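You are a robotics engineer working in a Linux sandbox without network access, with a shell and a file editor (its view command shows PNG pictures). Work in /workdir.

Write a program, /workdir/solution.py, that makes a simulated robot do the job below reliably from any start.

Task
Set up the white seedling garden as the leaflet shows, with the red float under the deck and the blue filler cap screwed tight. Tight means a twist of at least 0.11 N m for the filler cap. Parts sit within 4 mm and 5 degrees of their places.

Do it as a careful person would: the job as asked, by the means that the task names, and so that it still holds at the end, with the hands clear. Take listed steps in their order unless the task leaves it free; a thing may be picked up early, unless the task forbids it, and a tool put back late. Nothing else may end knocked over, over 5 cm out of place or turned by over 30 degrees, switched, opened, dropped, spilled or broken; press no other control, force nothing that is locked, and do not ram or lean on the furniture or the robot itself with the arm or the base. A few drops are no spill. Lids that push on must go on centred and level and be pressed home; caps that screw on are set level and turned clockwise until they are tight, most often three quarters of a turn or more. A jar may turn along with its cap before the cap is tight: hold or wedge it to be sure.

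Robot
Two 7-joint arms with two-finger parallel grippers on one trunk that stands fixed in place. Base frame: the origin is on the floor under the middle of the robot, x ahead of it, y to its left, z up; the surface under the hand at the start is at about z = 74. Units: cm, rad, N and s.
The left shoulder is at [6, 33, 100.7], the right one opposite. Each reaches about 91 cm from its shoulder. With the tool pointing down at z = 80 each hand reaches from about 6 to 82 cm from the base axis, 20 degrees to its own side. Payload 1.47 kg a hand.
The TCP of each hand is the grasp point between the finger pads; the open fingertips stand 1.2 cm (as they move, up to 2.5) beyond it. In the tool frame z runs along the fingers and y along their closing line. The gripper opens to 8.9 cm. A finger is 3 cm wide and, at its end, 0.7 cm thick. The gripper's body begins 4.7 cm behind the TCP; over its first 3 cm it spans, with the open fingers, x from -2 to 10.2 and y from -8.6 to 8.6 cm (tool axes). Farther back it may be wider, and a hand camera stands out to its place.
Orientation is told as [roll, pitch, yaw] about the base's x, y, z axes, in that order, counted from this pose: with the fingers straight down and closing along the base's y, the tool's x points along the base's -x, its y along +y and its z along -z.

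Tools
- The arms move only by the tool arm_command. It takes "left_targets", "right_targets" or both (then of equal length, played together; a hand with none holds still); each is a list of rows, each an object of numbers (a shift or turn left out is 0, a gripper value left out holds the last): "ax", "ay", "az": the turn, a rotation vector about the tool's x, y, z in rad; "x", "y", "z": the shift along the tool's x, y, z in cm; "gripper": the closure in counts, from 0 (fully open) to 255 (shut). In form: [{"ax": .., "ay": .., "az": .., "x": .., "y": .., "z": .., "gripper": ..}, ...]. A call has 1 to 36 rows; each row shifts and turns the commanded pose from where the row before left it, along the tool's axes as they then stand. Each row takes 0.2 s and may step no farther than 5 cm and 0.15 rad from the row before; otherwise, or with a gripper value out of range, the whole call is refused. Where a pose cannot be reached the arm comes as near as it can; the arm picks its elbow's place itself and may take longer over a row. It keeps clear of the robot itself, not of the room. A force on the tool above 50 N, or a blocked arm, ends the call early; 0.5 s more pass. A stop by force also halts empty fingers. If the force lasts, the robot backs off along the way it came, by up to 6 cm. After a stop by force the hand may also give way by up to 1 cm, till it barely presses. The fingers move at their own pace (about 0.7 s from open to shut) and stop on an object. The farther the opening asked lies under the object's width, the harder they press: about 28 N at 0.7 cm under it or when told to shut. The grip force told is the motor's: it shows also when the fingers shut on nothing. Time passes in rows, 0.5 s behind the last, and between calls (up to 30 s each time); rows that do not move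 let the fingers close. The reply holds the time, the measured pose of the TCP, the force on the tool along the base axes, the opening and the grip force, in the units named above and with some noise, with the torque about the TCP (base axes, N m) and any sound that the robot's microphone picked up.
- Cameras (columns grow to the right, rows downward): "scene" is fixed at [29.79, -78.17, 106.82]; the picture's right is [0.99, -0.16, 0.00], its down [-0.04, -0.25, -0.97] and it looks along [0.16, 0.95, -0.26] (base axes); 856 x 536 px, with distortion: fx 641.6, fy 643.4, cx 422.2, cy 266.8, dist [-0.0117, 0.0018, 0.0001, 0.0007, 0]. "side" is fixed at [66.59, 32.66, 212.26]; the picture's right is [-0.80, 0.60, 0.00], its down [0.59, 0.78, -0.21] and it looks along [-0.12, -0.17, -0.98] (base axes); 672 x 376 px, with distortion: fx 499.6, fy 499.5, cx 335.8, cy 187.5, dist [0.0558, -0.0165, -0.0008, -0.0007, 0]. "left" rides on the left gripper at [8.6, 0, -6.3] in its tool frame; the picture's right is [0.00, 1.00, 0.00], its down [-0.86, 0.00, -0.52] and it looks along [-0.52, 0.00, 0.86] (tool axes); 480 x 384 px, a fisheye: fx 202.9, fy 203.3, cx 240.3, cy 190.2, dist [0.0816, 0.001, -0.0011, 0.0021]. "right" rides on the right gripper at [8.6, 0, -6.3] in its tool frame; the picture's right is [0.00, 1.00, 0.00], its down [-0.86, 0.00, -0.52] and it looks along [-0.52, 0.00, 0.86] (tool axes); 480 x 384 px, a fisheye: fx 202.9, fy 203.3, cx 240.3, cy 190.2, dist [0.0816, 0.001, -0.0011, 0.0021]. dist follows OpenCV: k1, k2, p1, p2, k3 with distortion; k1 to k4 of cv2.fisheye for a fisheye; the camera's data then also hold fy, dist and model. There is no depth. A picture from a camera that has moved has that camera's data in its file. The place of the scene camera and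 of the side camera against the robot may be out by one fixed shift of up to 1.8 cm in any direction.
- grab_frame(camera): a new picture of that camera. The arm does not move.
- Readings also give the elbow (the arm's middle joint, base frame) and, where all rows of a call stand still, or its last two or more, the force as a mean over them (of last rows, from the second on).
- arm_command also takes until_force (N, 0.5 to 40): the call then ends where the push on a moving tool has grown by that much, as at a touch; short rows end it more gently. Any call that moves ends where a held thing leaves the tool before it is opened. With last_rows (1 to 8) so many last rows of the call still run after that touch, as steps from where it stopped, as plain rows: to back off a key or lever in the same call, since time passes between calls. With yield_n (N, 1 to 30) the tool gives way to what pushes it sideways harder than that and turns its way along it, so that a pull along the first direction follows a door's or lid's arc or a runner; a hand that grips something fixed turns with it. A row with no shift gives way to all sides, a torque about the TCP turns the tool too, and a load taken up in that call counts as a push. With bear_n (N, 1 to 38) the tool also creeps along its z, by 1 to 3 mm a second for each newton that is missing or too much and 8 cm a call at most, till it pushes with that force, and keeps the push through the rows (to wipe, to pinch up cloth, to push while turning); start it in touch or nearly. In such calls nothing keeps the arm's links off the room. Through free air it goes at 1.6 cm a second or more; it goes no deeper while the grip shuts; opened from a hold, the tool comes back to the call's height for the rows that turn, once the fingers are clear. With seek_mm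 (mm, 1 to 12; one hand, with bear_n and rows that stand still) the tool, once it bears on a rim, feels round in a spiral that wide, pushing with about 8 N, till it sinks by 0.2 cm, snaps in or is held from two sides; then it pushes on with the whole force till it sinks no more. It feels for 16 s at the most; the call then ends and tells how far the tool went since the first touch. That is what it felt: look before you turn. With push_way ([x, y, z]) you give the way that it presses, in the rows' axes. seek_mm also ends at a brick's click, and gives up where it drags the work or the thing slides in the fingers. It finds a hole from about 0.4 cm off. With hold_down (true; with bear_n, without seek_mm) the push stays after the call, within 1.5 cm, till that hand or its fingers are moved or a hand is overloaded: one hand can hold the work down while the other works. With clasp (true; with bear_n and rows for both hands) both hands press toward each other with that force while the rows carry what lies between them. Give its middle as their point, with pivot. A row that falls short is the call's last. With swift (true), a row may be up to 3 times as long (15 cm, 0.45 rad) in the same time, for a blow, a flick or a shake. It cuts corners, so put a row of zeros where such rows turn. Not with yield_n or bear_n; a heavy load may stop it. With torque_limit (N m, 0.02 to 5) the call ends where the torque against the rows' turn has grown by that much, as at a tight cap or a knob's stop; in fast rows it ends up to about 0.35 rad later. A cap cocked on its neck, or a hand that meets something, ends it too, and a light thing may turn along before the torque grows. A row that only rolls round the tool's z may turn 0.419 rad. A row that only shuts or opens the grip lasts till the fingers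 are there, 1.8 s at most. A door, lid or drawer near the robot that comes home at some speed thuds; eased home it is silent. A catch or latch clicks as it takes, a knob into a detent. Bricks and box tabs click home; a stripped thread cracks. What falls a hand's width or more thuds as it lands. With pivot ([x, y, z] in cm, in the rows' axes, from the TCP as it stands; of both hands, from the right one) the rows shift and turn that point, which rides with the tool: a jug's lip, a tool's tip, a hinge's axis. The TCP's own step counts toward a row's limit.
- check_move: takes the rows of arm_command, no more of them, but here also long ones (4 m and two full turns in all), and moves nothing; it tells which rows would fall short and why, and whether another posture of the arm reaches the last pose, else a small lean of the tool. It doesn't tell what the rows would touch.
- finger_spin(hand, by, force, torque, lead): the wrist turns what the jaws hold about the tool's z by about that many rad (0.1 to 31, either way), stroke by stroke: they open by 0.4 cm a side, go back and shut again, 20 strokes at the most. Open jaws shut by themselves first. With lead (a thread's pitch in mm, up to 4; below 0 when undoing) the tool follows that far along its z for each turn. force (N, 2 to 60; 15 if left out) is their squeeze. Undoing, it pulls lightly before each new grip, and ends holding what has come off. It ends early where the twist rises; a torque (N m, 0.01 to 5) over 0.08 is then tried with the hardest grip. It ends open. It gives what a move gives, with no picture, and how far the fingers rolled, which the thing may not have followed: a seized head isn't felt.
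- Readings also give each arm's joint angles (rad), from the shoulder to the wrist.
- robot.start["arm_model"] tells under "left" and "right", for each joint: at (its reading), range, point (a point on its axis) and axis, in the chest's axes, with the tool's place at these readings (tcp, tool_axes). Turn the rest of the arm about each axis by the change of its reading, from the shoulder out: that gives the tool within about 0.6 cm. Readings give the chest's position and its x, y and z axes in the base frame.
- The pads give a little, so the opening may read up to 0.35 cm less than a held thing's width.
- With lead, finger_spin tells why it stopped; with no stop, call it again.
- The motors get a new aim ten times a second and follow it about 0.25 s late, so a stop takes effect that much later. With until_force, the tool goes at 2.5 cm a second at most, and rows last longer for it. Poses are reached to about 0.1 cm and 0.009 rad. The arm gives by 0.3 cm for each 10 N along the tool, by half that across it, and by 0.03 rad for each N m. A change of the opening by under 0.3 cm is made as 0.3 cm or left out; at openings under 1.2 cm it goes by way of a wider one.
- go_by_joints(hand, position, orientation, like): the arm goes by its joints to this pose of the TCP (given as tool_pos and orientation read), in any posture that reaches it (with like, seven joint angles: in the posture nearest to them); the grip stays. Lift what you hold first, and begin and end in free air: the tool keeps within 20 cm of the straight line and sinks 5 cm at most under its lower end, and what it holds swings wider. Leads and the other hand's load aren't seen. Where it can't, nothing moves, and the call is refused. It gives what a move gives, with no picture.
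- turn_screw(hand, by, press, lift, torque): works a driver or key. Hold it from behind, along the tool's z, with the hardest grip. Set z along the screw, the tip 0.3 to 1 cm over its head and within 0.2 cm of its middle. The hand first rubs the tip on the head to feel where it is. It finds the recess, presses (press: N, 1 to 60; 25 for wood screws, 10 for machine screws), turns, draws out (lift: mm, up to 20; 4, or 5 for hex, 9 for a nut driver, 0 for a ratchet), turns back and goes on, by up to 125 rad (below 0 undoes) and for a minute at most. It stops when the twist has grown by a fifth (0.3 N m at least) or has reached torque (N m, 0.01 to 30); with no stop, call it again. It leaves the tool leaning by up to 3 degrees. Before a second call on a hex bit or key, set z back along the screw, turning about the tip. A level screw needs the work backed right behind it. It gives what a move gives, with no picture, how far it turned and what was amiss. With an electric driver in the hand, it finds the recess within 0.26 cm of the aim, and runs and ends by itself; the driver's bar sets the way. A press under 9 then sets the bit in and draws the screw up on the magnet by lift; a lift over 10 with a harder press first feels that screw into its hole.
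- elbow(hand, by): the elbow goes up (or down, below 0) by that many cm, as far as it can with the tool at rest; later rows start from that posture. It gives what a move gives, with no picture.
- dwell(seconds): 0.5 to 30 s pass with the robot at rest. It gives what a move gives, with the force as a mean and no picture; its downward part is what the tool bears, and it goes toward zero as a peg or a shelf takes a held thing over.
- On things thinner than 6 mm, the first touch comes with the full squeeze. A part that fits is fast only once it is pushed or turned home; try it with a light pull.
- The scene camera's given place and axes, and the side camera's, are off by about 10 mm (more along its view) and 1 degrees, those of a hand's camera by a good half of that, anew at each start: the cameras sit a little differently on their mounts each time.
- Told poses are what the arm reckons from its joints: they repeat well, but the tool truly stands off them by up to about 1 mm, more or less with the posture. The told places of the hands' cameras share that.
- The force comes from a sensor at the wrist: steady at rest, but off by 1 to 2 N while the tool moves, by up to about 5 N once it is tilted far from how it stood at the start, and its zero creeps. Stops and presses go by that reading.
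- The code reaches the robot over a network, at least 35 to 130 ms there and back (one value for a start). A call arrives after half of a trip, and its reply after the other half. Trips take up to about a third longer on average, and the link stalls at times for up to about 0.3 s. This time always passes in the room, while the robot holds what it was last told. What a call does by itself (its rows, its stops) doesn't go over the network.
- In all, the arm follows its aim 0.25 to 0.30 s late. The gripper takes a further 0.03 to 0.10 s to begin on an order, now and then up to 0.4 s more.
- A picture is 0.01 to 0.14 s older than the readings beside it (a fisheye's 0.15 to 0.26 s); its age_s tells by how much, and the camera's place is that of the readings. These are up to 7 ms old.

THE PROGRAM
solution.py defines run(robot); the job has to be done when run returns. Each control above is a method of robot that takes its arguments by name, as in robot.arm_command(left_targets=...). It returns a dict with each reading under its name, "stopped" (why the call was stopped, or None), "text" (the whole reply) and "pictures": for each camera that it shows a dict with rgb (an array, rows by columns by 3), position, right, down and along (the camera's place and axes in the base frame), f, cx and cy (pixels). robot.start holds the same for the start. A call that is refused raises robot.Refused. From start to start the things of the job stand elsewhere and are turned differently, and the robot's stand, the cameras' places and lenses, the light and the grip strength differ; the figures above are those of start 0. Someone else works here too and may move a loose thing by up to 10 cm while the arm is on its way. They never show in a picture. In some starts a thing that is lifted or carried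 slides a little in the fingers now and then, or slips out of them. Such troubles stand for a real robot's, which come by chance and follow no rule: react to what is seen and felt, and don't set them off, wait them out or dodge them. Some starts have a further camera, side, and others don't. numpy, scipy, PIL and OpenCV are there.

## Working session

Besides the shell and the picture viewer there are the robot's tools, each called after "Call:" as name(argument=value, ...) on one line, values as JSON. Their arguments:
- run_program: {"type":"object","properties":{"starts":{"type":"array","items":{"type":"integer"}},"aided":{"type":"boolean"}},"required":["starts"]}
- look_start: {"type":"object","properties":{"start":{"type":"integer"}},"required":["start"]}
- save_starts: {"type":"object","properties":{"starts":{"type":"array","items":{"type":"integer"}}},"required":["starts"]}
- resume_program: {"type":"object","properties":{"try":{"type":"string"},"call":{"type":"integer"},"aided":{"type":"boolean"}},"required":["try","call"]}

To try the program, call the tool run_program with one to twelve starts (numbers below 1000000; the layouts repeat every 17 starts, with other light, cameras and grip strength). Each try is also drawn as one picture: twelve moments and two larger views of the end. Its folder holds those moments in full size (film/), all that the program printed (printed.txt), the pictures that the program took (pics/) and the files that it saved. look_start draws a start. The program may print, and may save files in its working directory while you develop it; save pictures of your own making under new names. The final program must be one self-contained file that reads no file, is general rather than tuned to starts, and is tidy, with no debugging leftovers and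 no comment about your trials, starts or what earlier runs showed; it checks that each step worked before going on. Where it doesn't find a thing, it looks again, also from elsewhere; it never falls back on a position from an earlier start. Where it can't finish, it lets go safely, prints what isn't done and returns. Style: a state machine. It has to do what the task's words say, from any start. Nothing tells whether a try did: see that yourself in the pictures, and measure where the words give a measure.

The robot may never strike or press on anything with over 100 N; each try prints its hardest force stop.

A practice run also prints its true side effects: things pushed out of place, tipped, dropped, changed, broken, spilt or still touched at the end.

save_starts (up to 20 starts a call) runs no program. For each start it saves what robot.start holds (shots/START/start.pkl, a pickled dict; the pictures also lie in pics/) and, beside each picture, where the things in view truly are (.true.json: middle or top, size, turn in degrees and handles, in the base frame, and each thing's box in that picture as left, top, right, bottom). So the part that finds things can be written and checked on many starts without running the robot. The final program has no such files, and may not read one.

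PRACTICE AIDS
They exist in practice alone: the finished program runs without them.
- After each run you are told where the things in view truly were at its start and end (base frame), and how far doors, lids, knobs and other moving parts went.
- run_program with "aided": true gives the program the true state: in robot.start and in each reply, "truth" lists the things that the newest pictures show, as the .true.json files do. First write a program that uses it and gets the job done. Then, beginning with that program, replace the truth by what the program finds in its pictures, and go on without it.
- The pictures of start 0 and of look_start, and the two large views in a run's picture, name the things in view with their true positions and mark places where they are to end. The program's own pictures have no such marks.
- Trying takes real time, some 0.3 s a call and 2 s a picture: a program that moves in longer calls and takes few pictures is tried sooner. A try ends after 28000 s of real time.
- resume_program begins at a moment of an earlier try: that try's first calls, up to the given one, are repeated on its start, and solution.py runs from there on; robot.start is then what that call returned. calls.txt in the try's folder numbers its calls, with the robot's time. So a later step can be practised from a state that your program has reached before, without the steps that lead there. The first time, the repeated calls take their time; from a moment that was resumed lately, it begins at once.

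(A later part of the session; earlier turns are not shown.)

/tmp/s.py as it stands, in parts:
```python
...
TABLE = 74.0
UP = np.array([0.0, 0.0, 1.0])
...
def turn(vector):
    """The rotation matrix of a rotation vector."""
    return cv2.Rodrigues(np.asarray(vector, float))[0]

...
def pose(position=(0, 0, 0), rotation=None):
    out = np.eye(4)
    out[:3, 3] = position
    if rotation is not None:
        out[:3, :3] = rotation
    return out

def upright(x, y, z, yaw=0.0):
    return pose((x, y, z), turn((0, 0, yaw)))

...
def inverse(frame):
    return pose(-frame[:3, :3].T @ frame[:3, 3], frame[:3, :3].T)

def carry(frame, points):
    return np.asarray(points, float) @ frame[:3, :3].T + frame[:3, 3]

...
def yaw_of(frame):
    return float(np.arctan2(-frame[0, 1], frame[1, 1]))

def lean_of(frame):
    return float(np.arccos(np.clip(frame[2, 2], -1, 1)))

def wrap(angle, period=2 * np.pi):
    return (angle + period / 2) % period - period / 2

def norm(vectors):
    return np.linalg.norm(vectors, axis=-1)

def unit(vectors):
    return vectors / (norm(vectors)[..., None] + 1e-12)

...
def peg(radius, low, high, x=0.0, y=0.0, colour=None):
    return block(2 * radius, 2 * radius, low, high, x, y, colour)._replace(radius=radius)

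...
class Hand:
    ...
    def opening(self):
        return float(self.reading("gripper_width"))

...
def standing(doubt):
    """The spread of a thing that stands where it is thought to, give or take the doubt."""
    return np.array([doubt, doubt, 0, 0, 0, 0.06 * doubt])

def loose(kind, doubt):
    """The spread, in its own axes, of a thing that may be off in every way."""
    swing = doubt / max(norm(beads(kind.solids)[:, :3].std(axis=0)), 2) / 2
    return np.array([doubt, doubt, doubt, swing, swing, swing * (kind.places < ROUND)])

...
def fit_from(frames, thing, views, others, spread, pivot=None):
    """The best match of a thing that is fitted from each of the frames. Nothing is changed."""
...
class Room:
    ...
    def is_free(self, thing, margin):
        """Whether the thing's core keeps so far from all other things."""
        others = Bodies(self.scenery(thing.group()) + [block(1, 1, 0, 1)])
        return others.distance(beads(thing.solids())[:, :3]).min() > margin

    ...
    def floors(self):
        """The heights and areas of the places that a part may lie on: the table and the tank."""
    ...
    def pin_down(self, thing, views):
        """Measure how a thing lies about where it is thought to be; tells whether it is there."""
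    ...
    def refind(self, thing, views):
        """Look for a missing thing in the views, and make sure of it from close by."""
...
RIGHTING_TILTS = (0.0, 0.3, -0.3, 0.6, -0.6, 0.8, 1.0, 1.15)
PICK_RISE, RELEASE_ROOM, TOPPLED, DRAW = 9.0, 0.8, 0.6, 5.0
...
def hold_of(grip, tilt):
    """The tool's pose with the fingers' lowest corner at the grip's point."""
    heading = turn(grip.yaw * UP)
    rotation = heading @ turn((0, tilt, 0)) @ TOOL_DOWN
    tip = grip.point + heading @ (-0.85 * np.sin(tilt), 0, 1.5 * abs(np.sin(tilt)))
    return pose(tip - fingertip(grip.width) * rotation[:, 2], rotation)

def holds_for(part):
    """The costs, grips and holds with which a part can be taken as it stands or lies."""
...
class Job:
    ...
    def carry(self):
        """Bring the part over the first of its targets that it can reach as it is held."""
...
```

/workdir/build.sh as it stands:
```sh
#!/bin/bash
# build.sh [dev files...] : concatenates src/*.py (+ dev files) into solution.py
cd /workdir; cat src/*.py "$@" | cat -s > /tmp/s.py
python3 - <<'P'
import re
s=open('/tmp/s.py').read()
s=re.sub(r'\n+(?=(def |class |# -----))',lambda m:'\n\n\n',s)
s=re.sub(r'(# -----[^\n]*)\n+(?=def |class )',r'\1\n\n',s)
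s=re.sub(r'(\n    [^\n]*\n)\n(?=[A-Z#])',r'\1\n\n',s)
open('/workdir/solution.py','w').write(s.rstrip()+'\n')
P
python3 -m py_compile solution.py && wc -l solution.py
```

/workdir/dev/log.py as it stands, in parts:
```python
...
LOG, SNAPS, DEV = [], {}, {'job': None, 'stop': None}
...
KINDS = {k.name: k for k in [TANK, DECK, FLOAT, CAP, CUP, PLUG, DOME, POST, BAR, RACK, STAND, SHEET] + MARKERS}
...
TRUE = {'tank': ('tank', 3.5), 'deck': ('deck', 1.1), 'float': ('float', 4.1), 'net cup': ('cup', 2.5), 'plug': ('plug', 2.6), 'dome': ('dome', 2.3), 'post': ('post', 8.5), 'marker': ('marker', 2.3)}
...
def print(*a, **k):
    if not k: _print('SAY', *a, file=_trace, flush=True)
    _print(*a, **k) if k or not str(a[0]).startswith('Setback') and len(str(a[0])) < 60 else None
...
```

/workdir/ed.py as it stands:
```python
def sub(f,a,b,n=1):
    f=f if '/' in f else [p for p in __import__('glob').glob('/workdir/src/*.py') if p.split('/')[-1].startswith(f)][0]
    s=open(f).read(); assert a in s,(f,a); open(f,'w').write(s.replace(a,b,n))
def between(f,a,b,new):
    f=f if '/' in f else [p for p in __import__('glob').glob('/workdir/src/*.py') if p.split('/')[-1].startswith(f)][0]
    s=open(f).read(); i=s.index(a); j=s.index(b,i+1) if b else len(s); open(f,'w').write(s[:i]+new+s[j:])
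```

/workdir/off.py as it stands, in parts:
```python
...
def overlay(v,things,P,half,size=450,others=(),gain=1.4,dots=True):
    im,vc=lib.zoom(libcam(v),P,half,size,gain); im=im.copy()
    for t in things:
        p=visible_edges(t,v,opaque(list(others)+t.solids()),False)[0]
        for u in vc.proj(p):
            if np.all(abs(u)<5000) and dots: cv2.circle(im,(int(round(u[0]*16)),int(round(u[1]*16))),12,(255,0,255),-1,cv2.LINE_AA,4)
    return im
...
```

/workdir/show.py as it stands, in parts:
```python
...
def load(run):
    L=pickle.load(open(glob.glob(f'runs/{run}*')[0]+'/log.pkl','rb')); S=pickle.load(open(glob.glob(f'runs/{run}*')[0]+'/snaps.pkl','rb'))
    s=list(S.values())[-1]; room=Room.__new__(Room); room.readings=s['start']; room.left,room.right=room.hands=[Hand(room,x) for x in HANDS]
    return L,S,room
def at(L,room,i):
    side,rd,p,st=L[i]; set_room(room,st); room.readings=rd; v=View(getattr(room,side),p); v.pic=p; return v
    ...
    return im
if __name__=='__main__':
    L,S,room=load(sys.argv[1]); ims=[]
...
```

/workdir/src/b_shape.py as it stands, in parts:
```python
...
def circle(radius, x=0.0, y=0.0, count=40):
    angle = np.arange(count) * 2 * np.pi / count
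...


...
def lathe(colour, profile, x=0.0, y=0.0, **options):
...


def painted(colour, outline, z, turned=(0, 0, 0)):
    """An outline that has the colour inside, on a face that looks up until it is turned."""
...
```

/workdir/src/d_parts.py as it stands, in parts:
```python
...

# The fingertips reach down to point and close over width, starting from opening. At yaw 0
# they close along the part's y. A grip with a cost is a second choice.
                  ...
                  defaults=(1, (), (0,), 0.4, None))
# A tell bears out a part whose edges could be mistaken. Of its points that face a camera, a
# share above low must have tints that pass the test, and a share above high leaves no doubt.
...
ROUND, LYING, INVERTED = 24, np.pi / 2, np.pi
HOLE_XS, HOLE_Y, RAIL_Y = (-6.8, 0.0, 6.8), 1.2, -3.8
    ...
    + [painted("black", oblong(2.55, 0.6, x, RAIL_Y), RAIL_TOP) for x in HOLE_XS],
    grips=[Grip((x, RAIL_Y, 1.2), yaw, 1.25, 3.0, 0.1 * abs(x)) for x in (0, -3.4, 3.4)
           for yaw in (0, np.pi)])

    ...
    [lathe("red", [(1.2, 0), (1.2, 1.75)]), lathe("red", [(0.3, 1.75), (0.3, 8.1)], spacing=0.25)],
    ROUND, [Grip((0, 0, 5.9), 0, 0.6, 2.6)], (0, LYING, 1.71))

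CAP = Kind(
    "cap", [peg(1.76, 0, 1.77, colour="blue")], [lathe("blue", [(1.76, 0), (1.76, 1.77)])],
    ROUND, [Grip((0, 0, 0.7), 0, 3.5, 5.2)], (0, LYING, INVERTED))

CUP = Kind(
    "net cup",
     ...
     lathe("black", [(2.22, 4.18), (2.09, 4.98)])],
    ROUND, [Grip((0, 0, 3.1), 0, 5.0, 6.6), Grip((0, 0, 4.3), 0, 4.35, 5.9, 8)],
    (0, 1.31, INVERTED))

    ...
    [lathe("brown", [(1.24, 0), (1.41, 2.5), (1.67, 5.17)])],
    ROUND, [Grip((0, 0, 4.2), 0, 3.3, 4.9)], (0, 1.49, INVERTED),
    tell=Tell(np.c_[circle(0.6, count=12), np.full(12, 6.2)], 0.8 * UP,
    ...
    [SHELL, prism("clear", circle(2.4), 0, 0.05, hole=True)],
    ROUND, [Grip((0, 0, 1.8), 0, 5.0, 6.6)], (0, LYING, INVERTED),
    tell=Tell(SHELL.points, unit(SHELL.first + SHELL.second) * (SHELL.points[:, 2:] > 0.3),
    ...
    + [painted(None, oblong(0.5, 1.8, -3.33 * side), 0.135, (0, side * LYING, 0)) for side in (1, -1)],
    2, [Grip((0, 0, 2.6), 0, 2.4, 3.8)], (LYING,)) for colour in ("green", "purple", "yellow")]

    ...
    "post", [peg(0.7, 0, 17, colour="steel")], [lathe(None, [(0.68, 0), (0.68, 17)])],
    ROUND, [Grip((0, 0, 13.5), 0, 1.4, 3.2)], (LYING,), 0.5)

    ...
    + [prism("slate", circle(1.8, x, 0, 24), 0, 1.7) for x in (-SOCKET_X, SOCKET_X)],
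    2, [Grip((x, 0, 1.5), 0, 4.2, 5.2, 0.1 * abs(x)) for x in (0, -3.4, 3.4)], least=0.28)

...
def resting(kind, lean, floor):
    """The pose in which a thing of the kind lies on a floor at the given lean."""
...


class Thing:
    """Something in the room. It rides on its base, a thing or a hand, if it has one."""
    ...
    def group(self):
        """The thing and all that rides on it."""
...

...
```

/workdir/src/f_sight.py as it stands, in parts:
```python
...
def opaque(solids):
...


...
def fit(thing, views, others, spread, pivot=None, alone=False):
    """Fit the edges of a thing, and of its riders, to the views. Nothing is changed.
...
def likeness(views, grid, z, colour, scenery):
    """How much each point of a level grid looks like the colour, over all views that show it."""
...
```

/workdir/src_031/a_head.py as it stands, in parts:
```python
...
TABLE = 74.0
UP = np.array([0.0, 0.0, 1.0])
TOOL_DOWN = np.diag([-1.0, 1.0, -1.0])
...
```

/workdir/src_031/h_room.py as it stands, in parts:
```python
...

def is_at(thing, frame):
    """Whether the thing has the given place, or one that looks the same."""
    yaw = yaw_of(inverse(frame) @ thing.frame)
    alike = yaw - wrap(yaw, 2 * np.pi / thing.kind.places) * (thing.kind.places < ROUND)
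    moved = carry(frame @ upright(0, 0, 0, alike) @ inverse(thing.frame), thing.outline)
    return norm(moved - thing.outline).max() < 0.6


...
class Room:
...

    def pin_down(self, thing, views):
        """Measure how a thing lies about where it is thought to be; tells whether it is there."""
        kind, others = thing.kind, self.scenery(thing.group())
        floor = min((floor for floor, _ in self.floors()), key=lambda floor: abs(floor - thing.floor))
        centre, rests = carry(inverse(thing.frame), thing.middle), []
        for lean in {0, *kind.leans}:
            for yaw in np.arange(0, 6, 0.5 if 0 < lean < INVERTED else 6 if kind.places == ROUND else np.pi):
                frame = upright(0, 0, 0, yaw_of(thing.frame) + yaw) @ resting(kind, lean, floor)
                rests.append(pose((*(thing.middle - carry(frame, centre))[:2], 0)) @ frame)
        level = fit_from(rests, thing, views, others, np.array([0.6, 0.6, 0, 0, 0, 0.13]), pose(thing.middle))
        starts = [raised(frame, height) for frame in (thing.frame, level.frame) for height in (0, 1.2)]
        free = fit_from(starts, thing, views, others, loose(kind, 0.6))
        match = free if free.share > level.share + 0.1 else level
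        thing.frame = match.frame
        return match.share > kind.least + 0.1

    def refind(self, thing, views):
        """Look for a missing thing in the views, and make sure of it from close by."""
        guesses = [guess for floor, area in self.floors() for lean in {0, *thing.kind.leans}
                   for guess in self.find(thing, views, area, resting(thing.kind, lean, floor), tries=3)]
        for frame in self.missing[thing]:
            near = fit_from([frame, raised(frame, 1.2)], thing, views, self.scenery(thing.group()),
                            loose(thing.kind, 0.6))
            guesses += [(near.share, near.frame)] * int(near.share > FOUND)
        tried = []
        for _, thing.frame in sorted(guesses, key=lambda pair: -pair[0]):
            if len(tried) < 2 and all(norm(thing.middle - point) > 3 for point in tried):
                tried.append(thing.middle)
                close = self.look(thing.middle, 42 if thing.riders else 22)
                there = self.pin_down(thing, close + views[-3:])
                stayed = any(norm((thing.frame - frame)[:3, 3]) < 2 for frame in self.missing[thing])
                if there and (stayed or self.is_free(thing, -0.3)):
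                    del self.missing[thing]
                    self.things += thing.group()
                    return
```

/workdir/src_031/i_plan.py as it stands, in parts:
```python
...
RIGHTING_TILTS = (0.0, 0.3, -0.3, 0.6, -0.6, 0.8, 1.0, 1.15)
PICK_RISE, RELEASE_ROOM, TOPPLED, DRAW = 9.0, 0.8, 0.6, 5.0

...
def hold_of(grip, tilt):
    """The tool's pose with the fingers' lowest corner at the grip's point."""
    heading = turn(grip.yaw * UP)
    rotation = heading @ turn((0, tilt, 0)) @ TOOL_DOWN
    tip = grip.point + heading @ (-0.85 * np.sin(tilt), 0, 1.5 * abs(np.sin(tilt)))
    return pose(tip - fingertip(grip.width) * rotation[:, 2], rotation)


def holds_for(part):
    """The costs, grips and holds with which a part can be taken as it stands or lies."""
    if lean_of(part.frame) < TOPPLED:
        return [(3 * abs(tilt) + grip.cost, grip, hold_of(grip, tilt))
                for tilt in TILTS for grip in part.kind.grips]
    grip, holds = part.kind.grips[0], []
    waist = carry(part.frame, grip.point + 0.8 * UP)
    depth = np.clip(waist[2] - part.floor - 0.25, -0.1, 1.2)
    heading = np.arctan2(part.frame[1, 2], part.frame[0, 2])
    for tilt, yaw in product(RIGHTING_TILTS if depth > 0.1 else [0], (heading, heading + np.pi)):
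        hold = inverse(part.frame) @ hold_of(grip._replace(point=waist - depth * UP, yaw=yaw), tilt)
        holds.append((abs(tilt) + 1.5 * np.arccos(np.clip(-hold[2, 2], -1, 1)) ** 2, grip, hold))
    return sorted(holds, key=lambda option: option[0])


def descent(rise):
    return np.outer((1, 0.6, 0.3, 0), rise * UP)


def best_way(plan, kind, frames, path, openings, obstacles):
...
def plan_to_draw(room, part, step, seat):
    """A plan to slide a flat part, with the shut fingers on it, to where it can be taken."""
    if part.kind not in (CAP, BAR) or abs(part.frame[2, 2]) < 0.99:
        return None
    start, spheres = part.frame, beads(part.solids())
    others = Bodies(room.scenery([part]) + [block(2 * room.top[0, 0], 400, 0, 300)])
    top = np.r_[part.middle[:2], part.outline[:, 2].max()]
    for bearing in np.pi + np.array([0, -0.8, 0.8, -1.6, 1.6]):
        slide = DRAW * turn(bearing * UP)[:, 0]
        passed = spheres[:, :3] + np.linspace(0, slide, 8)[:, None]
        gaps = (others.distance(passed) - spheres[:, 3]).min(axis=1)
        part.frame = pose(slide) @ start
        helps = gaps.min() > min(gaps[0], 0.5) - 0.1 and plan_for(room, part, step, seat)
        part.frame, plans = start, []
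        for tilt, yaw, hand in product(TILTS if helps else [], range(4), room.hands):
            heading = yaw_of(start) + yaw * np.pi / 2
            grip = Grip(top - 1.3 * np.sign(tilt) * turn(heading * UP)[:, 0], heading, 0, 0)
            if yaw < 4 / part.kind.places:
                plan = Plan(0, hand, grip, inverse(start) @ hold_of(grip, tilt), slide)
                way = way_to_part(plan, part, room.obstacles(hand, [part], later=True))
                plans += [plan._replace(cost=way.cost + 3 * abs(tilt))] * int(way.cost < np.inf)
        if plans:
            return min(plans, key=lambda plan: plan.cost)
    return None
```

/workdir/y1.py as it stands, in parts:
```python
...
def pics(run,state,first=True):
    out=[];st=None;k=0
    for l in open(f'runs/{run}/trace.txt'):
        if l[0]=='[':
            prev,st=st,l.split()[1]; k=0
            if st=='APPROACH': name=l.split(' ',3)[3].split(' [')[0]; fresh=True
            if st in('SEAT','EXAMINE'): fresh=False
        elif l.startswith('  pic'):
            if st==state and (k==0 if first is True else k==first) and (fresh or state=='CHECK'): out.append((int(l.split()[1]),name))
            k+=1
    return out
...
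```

```bash
cd /workdir && python3 - <<'E'
from ed import *
sub('a','UP = np.array([0.0, 0.0, 1.0])','AHEAD, LEFT, UP = np.eye(3)')
between('d','# The fingertips reach down','# A tell bears','''# The fingertips reach down to point and close along a line over width, starting from opening.
# A grip with a cost is a second choice.
Grip = namedtuple("Grip", "point closing width opening cost", defaults=(0,))
# A kind looks the same in so many places in one turn about its z; ROUND stands for any turn.
# It can rest on a floor when turned about its y by any of its leans. Once it has toppled, it is
# taken by a pinch about a point. It counts as seen where the least share of its edges is found.
Kind = namedtuple("Kind", "name solids edges places grips leans pinches least tell",
                  defaults=(1, (), (0,), (), 0.4, None))
''')
sub('d','''grips=[Grip((x, RAIL_Y, 1.2), yaw, 1.25, 3.0, 0.1 * abs(x)) for x in (0, -3.4, 3.4)
           for yaw in (0, np.pi)])''','''grips=[Grip((x, RAIL_Y, 1.2), closing, 1.25, 3.0, 0.1 * abs(x)) for x in (0, -3.4, 3.4)
           for closing in (LEFT, -LEFT)])''')
sub('d','''ROUND, [Grip((0, 0, 5.9), 0, 0.6, 2.6)], (0, LYING, 1.71))''','''ROUND, [Grip((0, 0, 5.9), LEFT, 0.6, 2.6)], (0, LYING, 1.71),
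    [Grip((0, 0, 6.0), LEFT, 0.6, 2.6), Grip((0, 0, 0.9), LEFT, 2.4, 4.0, 2)])''')
sub('d','''    "cap", [peg(1.76, 0, 1.77, colour="blue")], [lathe("blue", [(1.76, 0), (1.76, 1.77)])],
    ROUND, [Grip((0, 0, 0.7), 0, 3.5, 5.2)], (0, LYING, INVERTED))''','''    "cap", [peg(1.76, 0, 1.77, colour="blue")],
    [lathe("blue", [(1.76, 0), (1.76, 1.77)]), painted(None, circle(1.5), 0, (0, INVERTED, 0))],
    ROUND, [Grip((0, 0, 0.7), LEFT, 3.5, 5.2)], (0, LYING, INVERTED),
    [Grip((0, 0, 0.9), LEFT, 3.5, 5.2), Grip((0, 0, 0.9), UP, 1.77, 3.4, 4)])''')
sub('d','''ROUND, [Grip((0, 0, 3.1), 0, 5.0, 6.6), Grip((0, 0, 4.3), 0, 4.35, 5.9, 8)],
    (0, 1.31, INVERTED))''','''ROUND, [Grip((0, 0, 3.1), LEFT, 5.0, 6.6), Grip((0, 0, 4.3), LEFT, 4.35, 5.9, 8)],
    (0, 1.31, INVERTED), [Grip((0, 0, 3.9), LEFT, 5.0, 6.6), Grip((0, 0, 2.5), UP, 5.0, 6.6, 4)])''')
sub('d','''ROUND, [Grip((0, 0, 4.2), 0, 3.3, 4.9)], (0, 1.49, INVERTED),''','''ROUND, [Grip((0, 0, 4.2), LEFT, 3.3, 4.9)], (0, 1.49, INVERTED),
    [Grip((0, 0, 4.8), LEFT, 3.3, 4.9), Grip((0, 0, 1.5), LEFT, 2.9, 4.5, 2)],''')
sub('d','''ROUND, [Grip((0, 0, 1.8), 0, 5.0, 6.6)], (0, LYING, INVERTED),''','''ROUND, [Grip((0, 0, 1.8), LEFT, 5.0, 6.6)], (0, LYING, INVERTED),
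    [Grip((0, 0, 2.6), LEFT, 5.0, 6.6), Grip((0, 0, 2.3), UP, 4.6, 6.2, 4)],''')
sub('d','''2, [Grip((0, 0, 2.6), 0, 2.4, 3.8)], (LYING,)) for colour in ("green", "purple", "yellow")]''','''2, [Grip((0, 0, 2.6), LEFT, 2.4, 3.8)], (LYING,),
    [Grip((0, 0, 3.4), LEFT, 2.4, 3.8), Grip((0, 0, 2.3), UP, 4.6, 6.0, 4), Grip((0, 0, 2.8), AHEAD, 0.3, 2.0, 4)])
    for colour in ("green", "purple", "yellow")]''')
sub('d','''ROUND, [Grip((0, 0, 13.5), 0, 1.4, 3.2)], (LYING,), 0.5)''','''ROUND, [Grip((0, 0, 13.5), LEFT, 1.4, 3.2)], (LYING,),
    [Grip((0, 0, z), LEFT, 1.4, 3.2, 0.2 * abs(z - 13)) for z in (13, 15.5, 9, 4)], 0.5)''')
sub('d','Grip((x, 0, 1.5), 0, 4.2','Grip((x, 0, 1.5), LEFT, 4.2')
sub('i','''    heading = turn(grip.yaw * UP)
''','''    level = unit(np.cross(grip.closing, UP))
    heading = np.c_[level, grip.closing, np.cross(level, grip.closing)]
''')
between('i','def holds_for(part):','def descent','''def holds_for(part):
    """The costs, grips and holds with which a part can be taken as it stands, leans or lies."""
    lean = lean_of(part.frame)
    holds = [(3 * abs(tilt) + grip.cost, grip, hold_of(grip, tilt))
             for tilt in TILTS for grip in part.kind.grips if lean < TOPPLED]
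    for grip in part.kind.pinches if lean > LEANING else []:
        waist, closing = carry(part.frame, grip.point), part.frame[:3, :3] @ grip.closing
        deep = np.clip(waist[2] - part.floor - 0.25, -0.1, 1.2)
        tilts = RIGHTING_TILTS if deep > 0.1 else [0]
        for depth, sign, tilt in product({deep, min(deep, 0.3)}, (1, -1), tilts):
            if abs(closing[2]) < 0.55:
                pinch = grip._replace(point=waist - depth * UP, closing=sign * closing)
                hold = inverse(part.frame) @ hold_of(pinch, tilt)
                slant = np.arccos(np.clip(-hold[2, 2], -1, 1))
                holds.append((grip.cost + 2 * (deep - depth + 1) + abs(tilt) + 1.5 * slant ** 2, grip, hold))
    return sorted(holds, key=lambda option: option[0])


''')
sub('i','PICK_RISE, RELEASE_ROOM, TOPPLED, DRAW = 9.0, 0.8, 0.6, 5.0','PICK_RISE, RELEASE_ROOM, DRAW = 9.0, 0.8, 5.0\nLEANING, TOPPLED = 0.12, 0.6')
sub('i','''            heading = yaw_of(start) + yaw * np.pi / 2
            grip = Grip(top - 1.3 * np.sign(tilt) * turn(heading * UP)[:, 0], heading, 0, 0)
''','''            level, closing, _ = turn((yaw_of(start) + yaw * np.pi / 2) * UP).T
            grip = Grip(top - 1.3 * np.sign(tilt) * level, closing, 0, 0)
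''')
s=open('src/f_sight.py').read().rstrip()+'''


class Hull:
    """The space about a point that all views show in a kind's colour."""

    def __init__(self, kind, views, others, centre):
        marks = [solid for solid in kind.solids if solid.colour]
        cube = np.array(list(product(np.linspace(-0.85, 0.85, 5), repeat=3)))
        self.points = np.vstack([
            carry(mark.frame, (cube * mark.half)[norm(cube[:, :2] * mark.half[:2]) < mark.radius][::2])
            for mark in marks if mark.colour == marks[0].colour])
        self.size = norm(self.points.std(axis=0))
        self.cell = (norm(np.ptp(self.points, axis=0)) + 8) / 40
        self.corner = np.r_[centre[:2] - 20 * self.cell, TABLE]
        grid, scenery = self.corner[:2] + self.cell * np.stack(np.mgrid[:41, :41], axis=-1), opaque(others)
        self.values = np.dstack([likeness(views, grid, z, marks[0].colour, scenery) ** 2
                                 for z in TABLE + np.arange(0, 16, self.cell)])

    def fill(self, frames):
        """How well things at the frames lie within it."""
        cells = (frames[..., :3, :3] @ self.points.T + frames[..., :3, 3:] - self.corner[:, None]) / self.cell
        return ndimage.map_coordinates(self.values, np.moveaxis(cells, -2, 0), order=1).mean(axis=-1)

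    def guesses(self, count):
        """Frames, turned in any way, that fill it best: the ends of many climbs by random steps."""
        core = ndimage.gaussian_filter(self.values, self.size / 2 / self.cell)
        best = pose(self.corner + self.cell * np.array(np.unravel_index(core.argmax(), core.shape)))
        chance, middle = np.random.default_rng(0), pose(self.points.mean(axis=0))
        for shift, swing in ((0.3, 3), (0.3, 0.4), (0.2, 0.3), (0.1, 0.15), (0.05, 0.07), (0.02, 0.03)):
            draws = chance.normal(size=(40 * 80, 6)) * (np.arange(40 * 80) % 80 > 0)[:, None]
            steps = np.tile(np.eye(4), (len(draws), 1, 1))
            steps[:, :3, :3] = Rotation.from_rotvec(swing * draws[:, 3:]).as_matrix()
            steps[:, :3, 3] = shift * self.size * draws[:, :3]
            frames = best[..., None, :, :] @ steps.reshape(40, 80, 4, 4)
            best = frames[np.arange(40), self.fill(frames @ inverse(middle)).argmax(axis=1)]
        best = best @ inverse(middle)
        return best[np.argsort(-self.fill(best))[:count]]
'''
open('src/f_sight.py','w').write(s)
between('h','    def pin_down(','    def refind(','''    def pin_down(self, thing, views):
        """Measure how a thing lies about where it is thought to be; tells whether it is there."""
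        kind, others = thing.kind, self.scenery(thing.group())
        hull = Hull(kind, views, others, thing.middle)
        free = fit_from([thing.frame, *hull.guesses(12)], thing, views, others, loose(kind, 0.4))
        centre, rests = carry(inverse(thing.frame), thing.middle), []
        for thing.frame in thing.frame, free.frame:
            floor = min((floor for floor, _ in self.floors()), key=lambda floor: abs(floor - thing.floor))
            for lean in {0, *kind.leans}:
                step = 0.52 if 0 < lean < INVERTED else 7 if kind.places == ROUND else np.pi
                for yaw in yaw_of(thing.frame) + np.arange(0, 6, step):
                    frame = upright(0, 0, 0, yaw) @ resting(kind, lean, floor)
                    rests.append(pose((*(thing.middle - carry(frame, centre))[:2], 0)) @ frame)
        level = fit_from(rests, thing, views, others, np.array([0.6, 0.6, 0, 0, 0, 0.13]), pose(thing.middle))
        match = free if free.weight > level.weight + 0.08 * level.count else level
        roll = np.arctan2(-match.frame[2, 1], -match.frame[2, 0]) * (match is free)
        thing.frame = match.frame @ upright(0, 0, 0, likest_turn(kind, roll))
        self.filled = hull.fill(thing.frame)
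        return match.share > kind.least + 0.1

''')
sub('h','''def is_at(thing, frame):
    """Whether the thing has the given place, or one that looks the same."""
    yaw = yaw_of(inverse(frame) @ thing.frame)
    alike = yaw - wrap(yaw, 2 * np.pi / thing.kind.places) * (thing.kind.places < ROUND)
''','''def likest_turn(kind, yaw):
    """The nearest turn about its z after which a thing of the kind looks the same."""
    return yaw - wrap(yaw, 2 * np.pi / kind.places) * (kind.places < ROUND)


def is_at(thing, frame):
    """Whether the thing has the given place, or one that looks the same."""
    alike = likest_turn(thing.kind, yaw_of(inverse(frame) @ thing.frame))
''')
E
./build.sh; cat > z1.py <<'E'
from show import *
import re,time
def pins(run):
    pic=0
    for l in open(f'runs/{run}/trace.txt'):
        if l.startswith('  pic'): pic=int(l.split()[1])
        m=re.match(r'    PIN (.*) (True|False) \[(.*?)\] lean (\S+)(.*)',l)
        if m: yield pic,m[1],m[2],np.array(m[3].split(),float),float(m[4]),m[5]
if __name__=='__main__':
  ims=[];labels=[]
  for run in sys.argv[1:]:
    run=run.replace('_','_start'); L,S,room=load(run)
    for pic,name,ok,mid,lean,e in pins(run):
        views=[at(L,room,i) for i in range(pic-5,pic+1)]; views=views[3:]+views[:3]
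        t=Thing(KINDS[name],resting(KINDS[name],lean,74)); t.frame=pose(mid-t.middle)@t.frame; DEV['truth']=L[pic][2]['truth']
        t0=time.time(); ok2=room.pin_down(t,views); m=fit(t,views,room.scenery(),standing(.05))
        T=DEV['truth'] or []; k=TRUE.get(name if 'marker' not in name else 'marker'); e2=min([t.middle-x['centre'] for x in T if k and k[0] in x['name']] or [np.zeros(3)],key=norm)
        print(run[-3:],pic,name,ok,mid,lean,'->',ok2,t.middle,f'lean {lean_of(t.frame):.2f} share {m.share:.2f} n {m.count} fill {room.filled:.2f} free {room.is_free(t,-.3)}',e2.round(1),f'{time.time()-t0:.0f}s')
        if ok2: ims.append(overlay(views[1],[t],t.middle,4,300,room.scenery(),1.2,True)); labels.append(f'{run[-3:]}:{pic}')
  lib.grid(ims,5,'v/a.png',labels)
E
python3 z1.py 031_106 031_107 031_109 031_110 031_111 031_112
```

```text
1985 solution.pyTraceback (most recent call last):
  File "/workdir/z1.py", line 17, in <module>
    T=DEV['truth'] or []; k=TRUE.get(name if 'marker' not in name else 'marker'); e2=min([t.middle-x['centre'] for x in T if k and k[0] in x['name']] or [np.zeros(3)],key=norm)
                            ^^^^
NameError: name 'TRUE' is not defined. Did you mean: 'True'?
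```

```bash
cd /workdir && ls && wc -l src/*.py
```

```text
__pycache__
base0.py
build.sh
c1.py
dev
ed.py
fake.py
lay.py
lib.py
m1.py
m2.py
m3.py
mont.py
o1.txt
o2.txt
off.py
p004.pkl
pics
plans.py
resume.py
rooms.pkl
rooms.py
runs
shapefit.py
shots
show.py
solution.py
src
src_020
src_031
start0
sum.py
surv.py
t1.py
t2.py
t3.py
t4.py
t5.py
t6.py
t7.py
t8.py
t9.py
tr.sh
u1.py
u2.py
u3.py
u4.py
v
vis0.py
w1.py
w2.py
w3.py
w4.py
w5.py
w6.py
w7.py
w8.py
x1.py
x2.py
x3.py
x4.py
x5.py
y1.py
y2.py
y3.py
y4.py
y5.py
y6.py
y7.py
y8.py
y9.py
z1.py
   92 src/a_head.py
   72 src/b_shape.py
   67 src/c_solid.py
  206 src/d_parts.py
  124 src/e_arm.py
  289 src/f_sight.py
  291 src/g_hand.py
  256 src/h_room.py
  158 src/i_plan.py
  418 src/j_job.py
 1973 total
```

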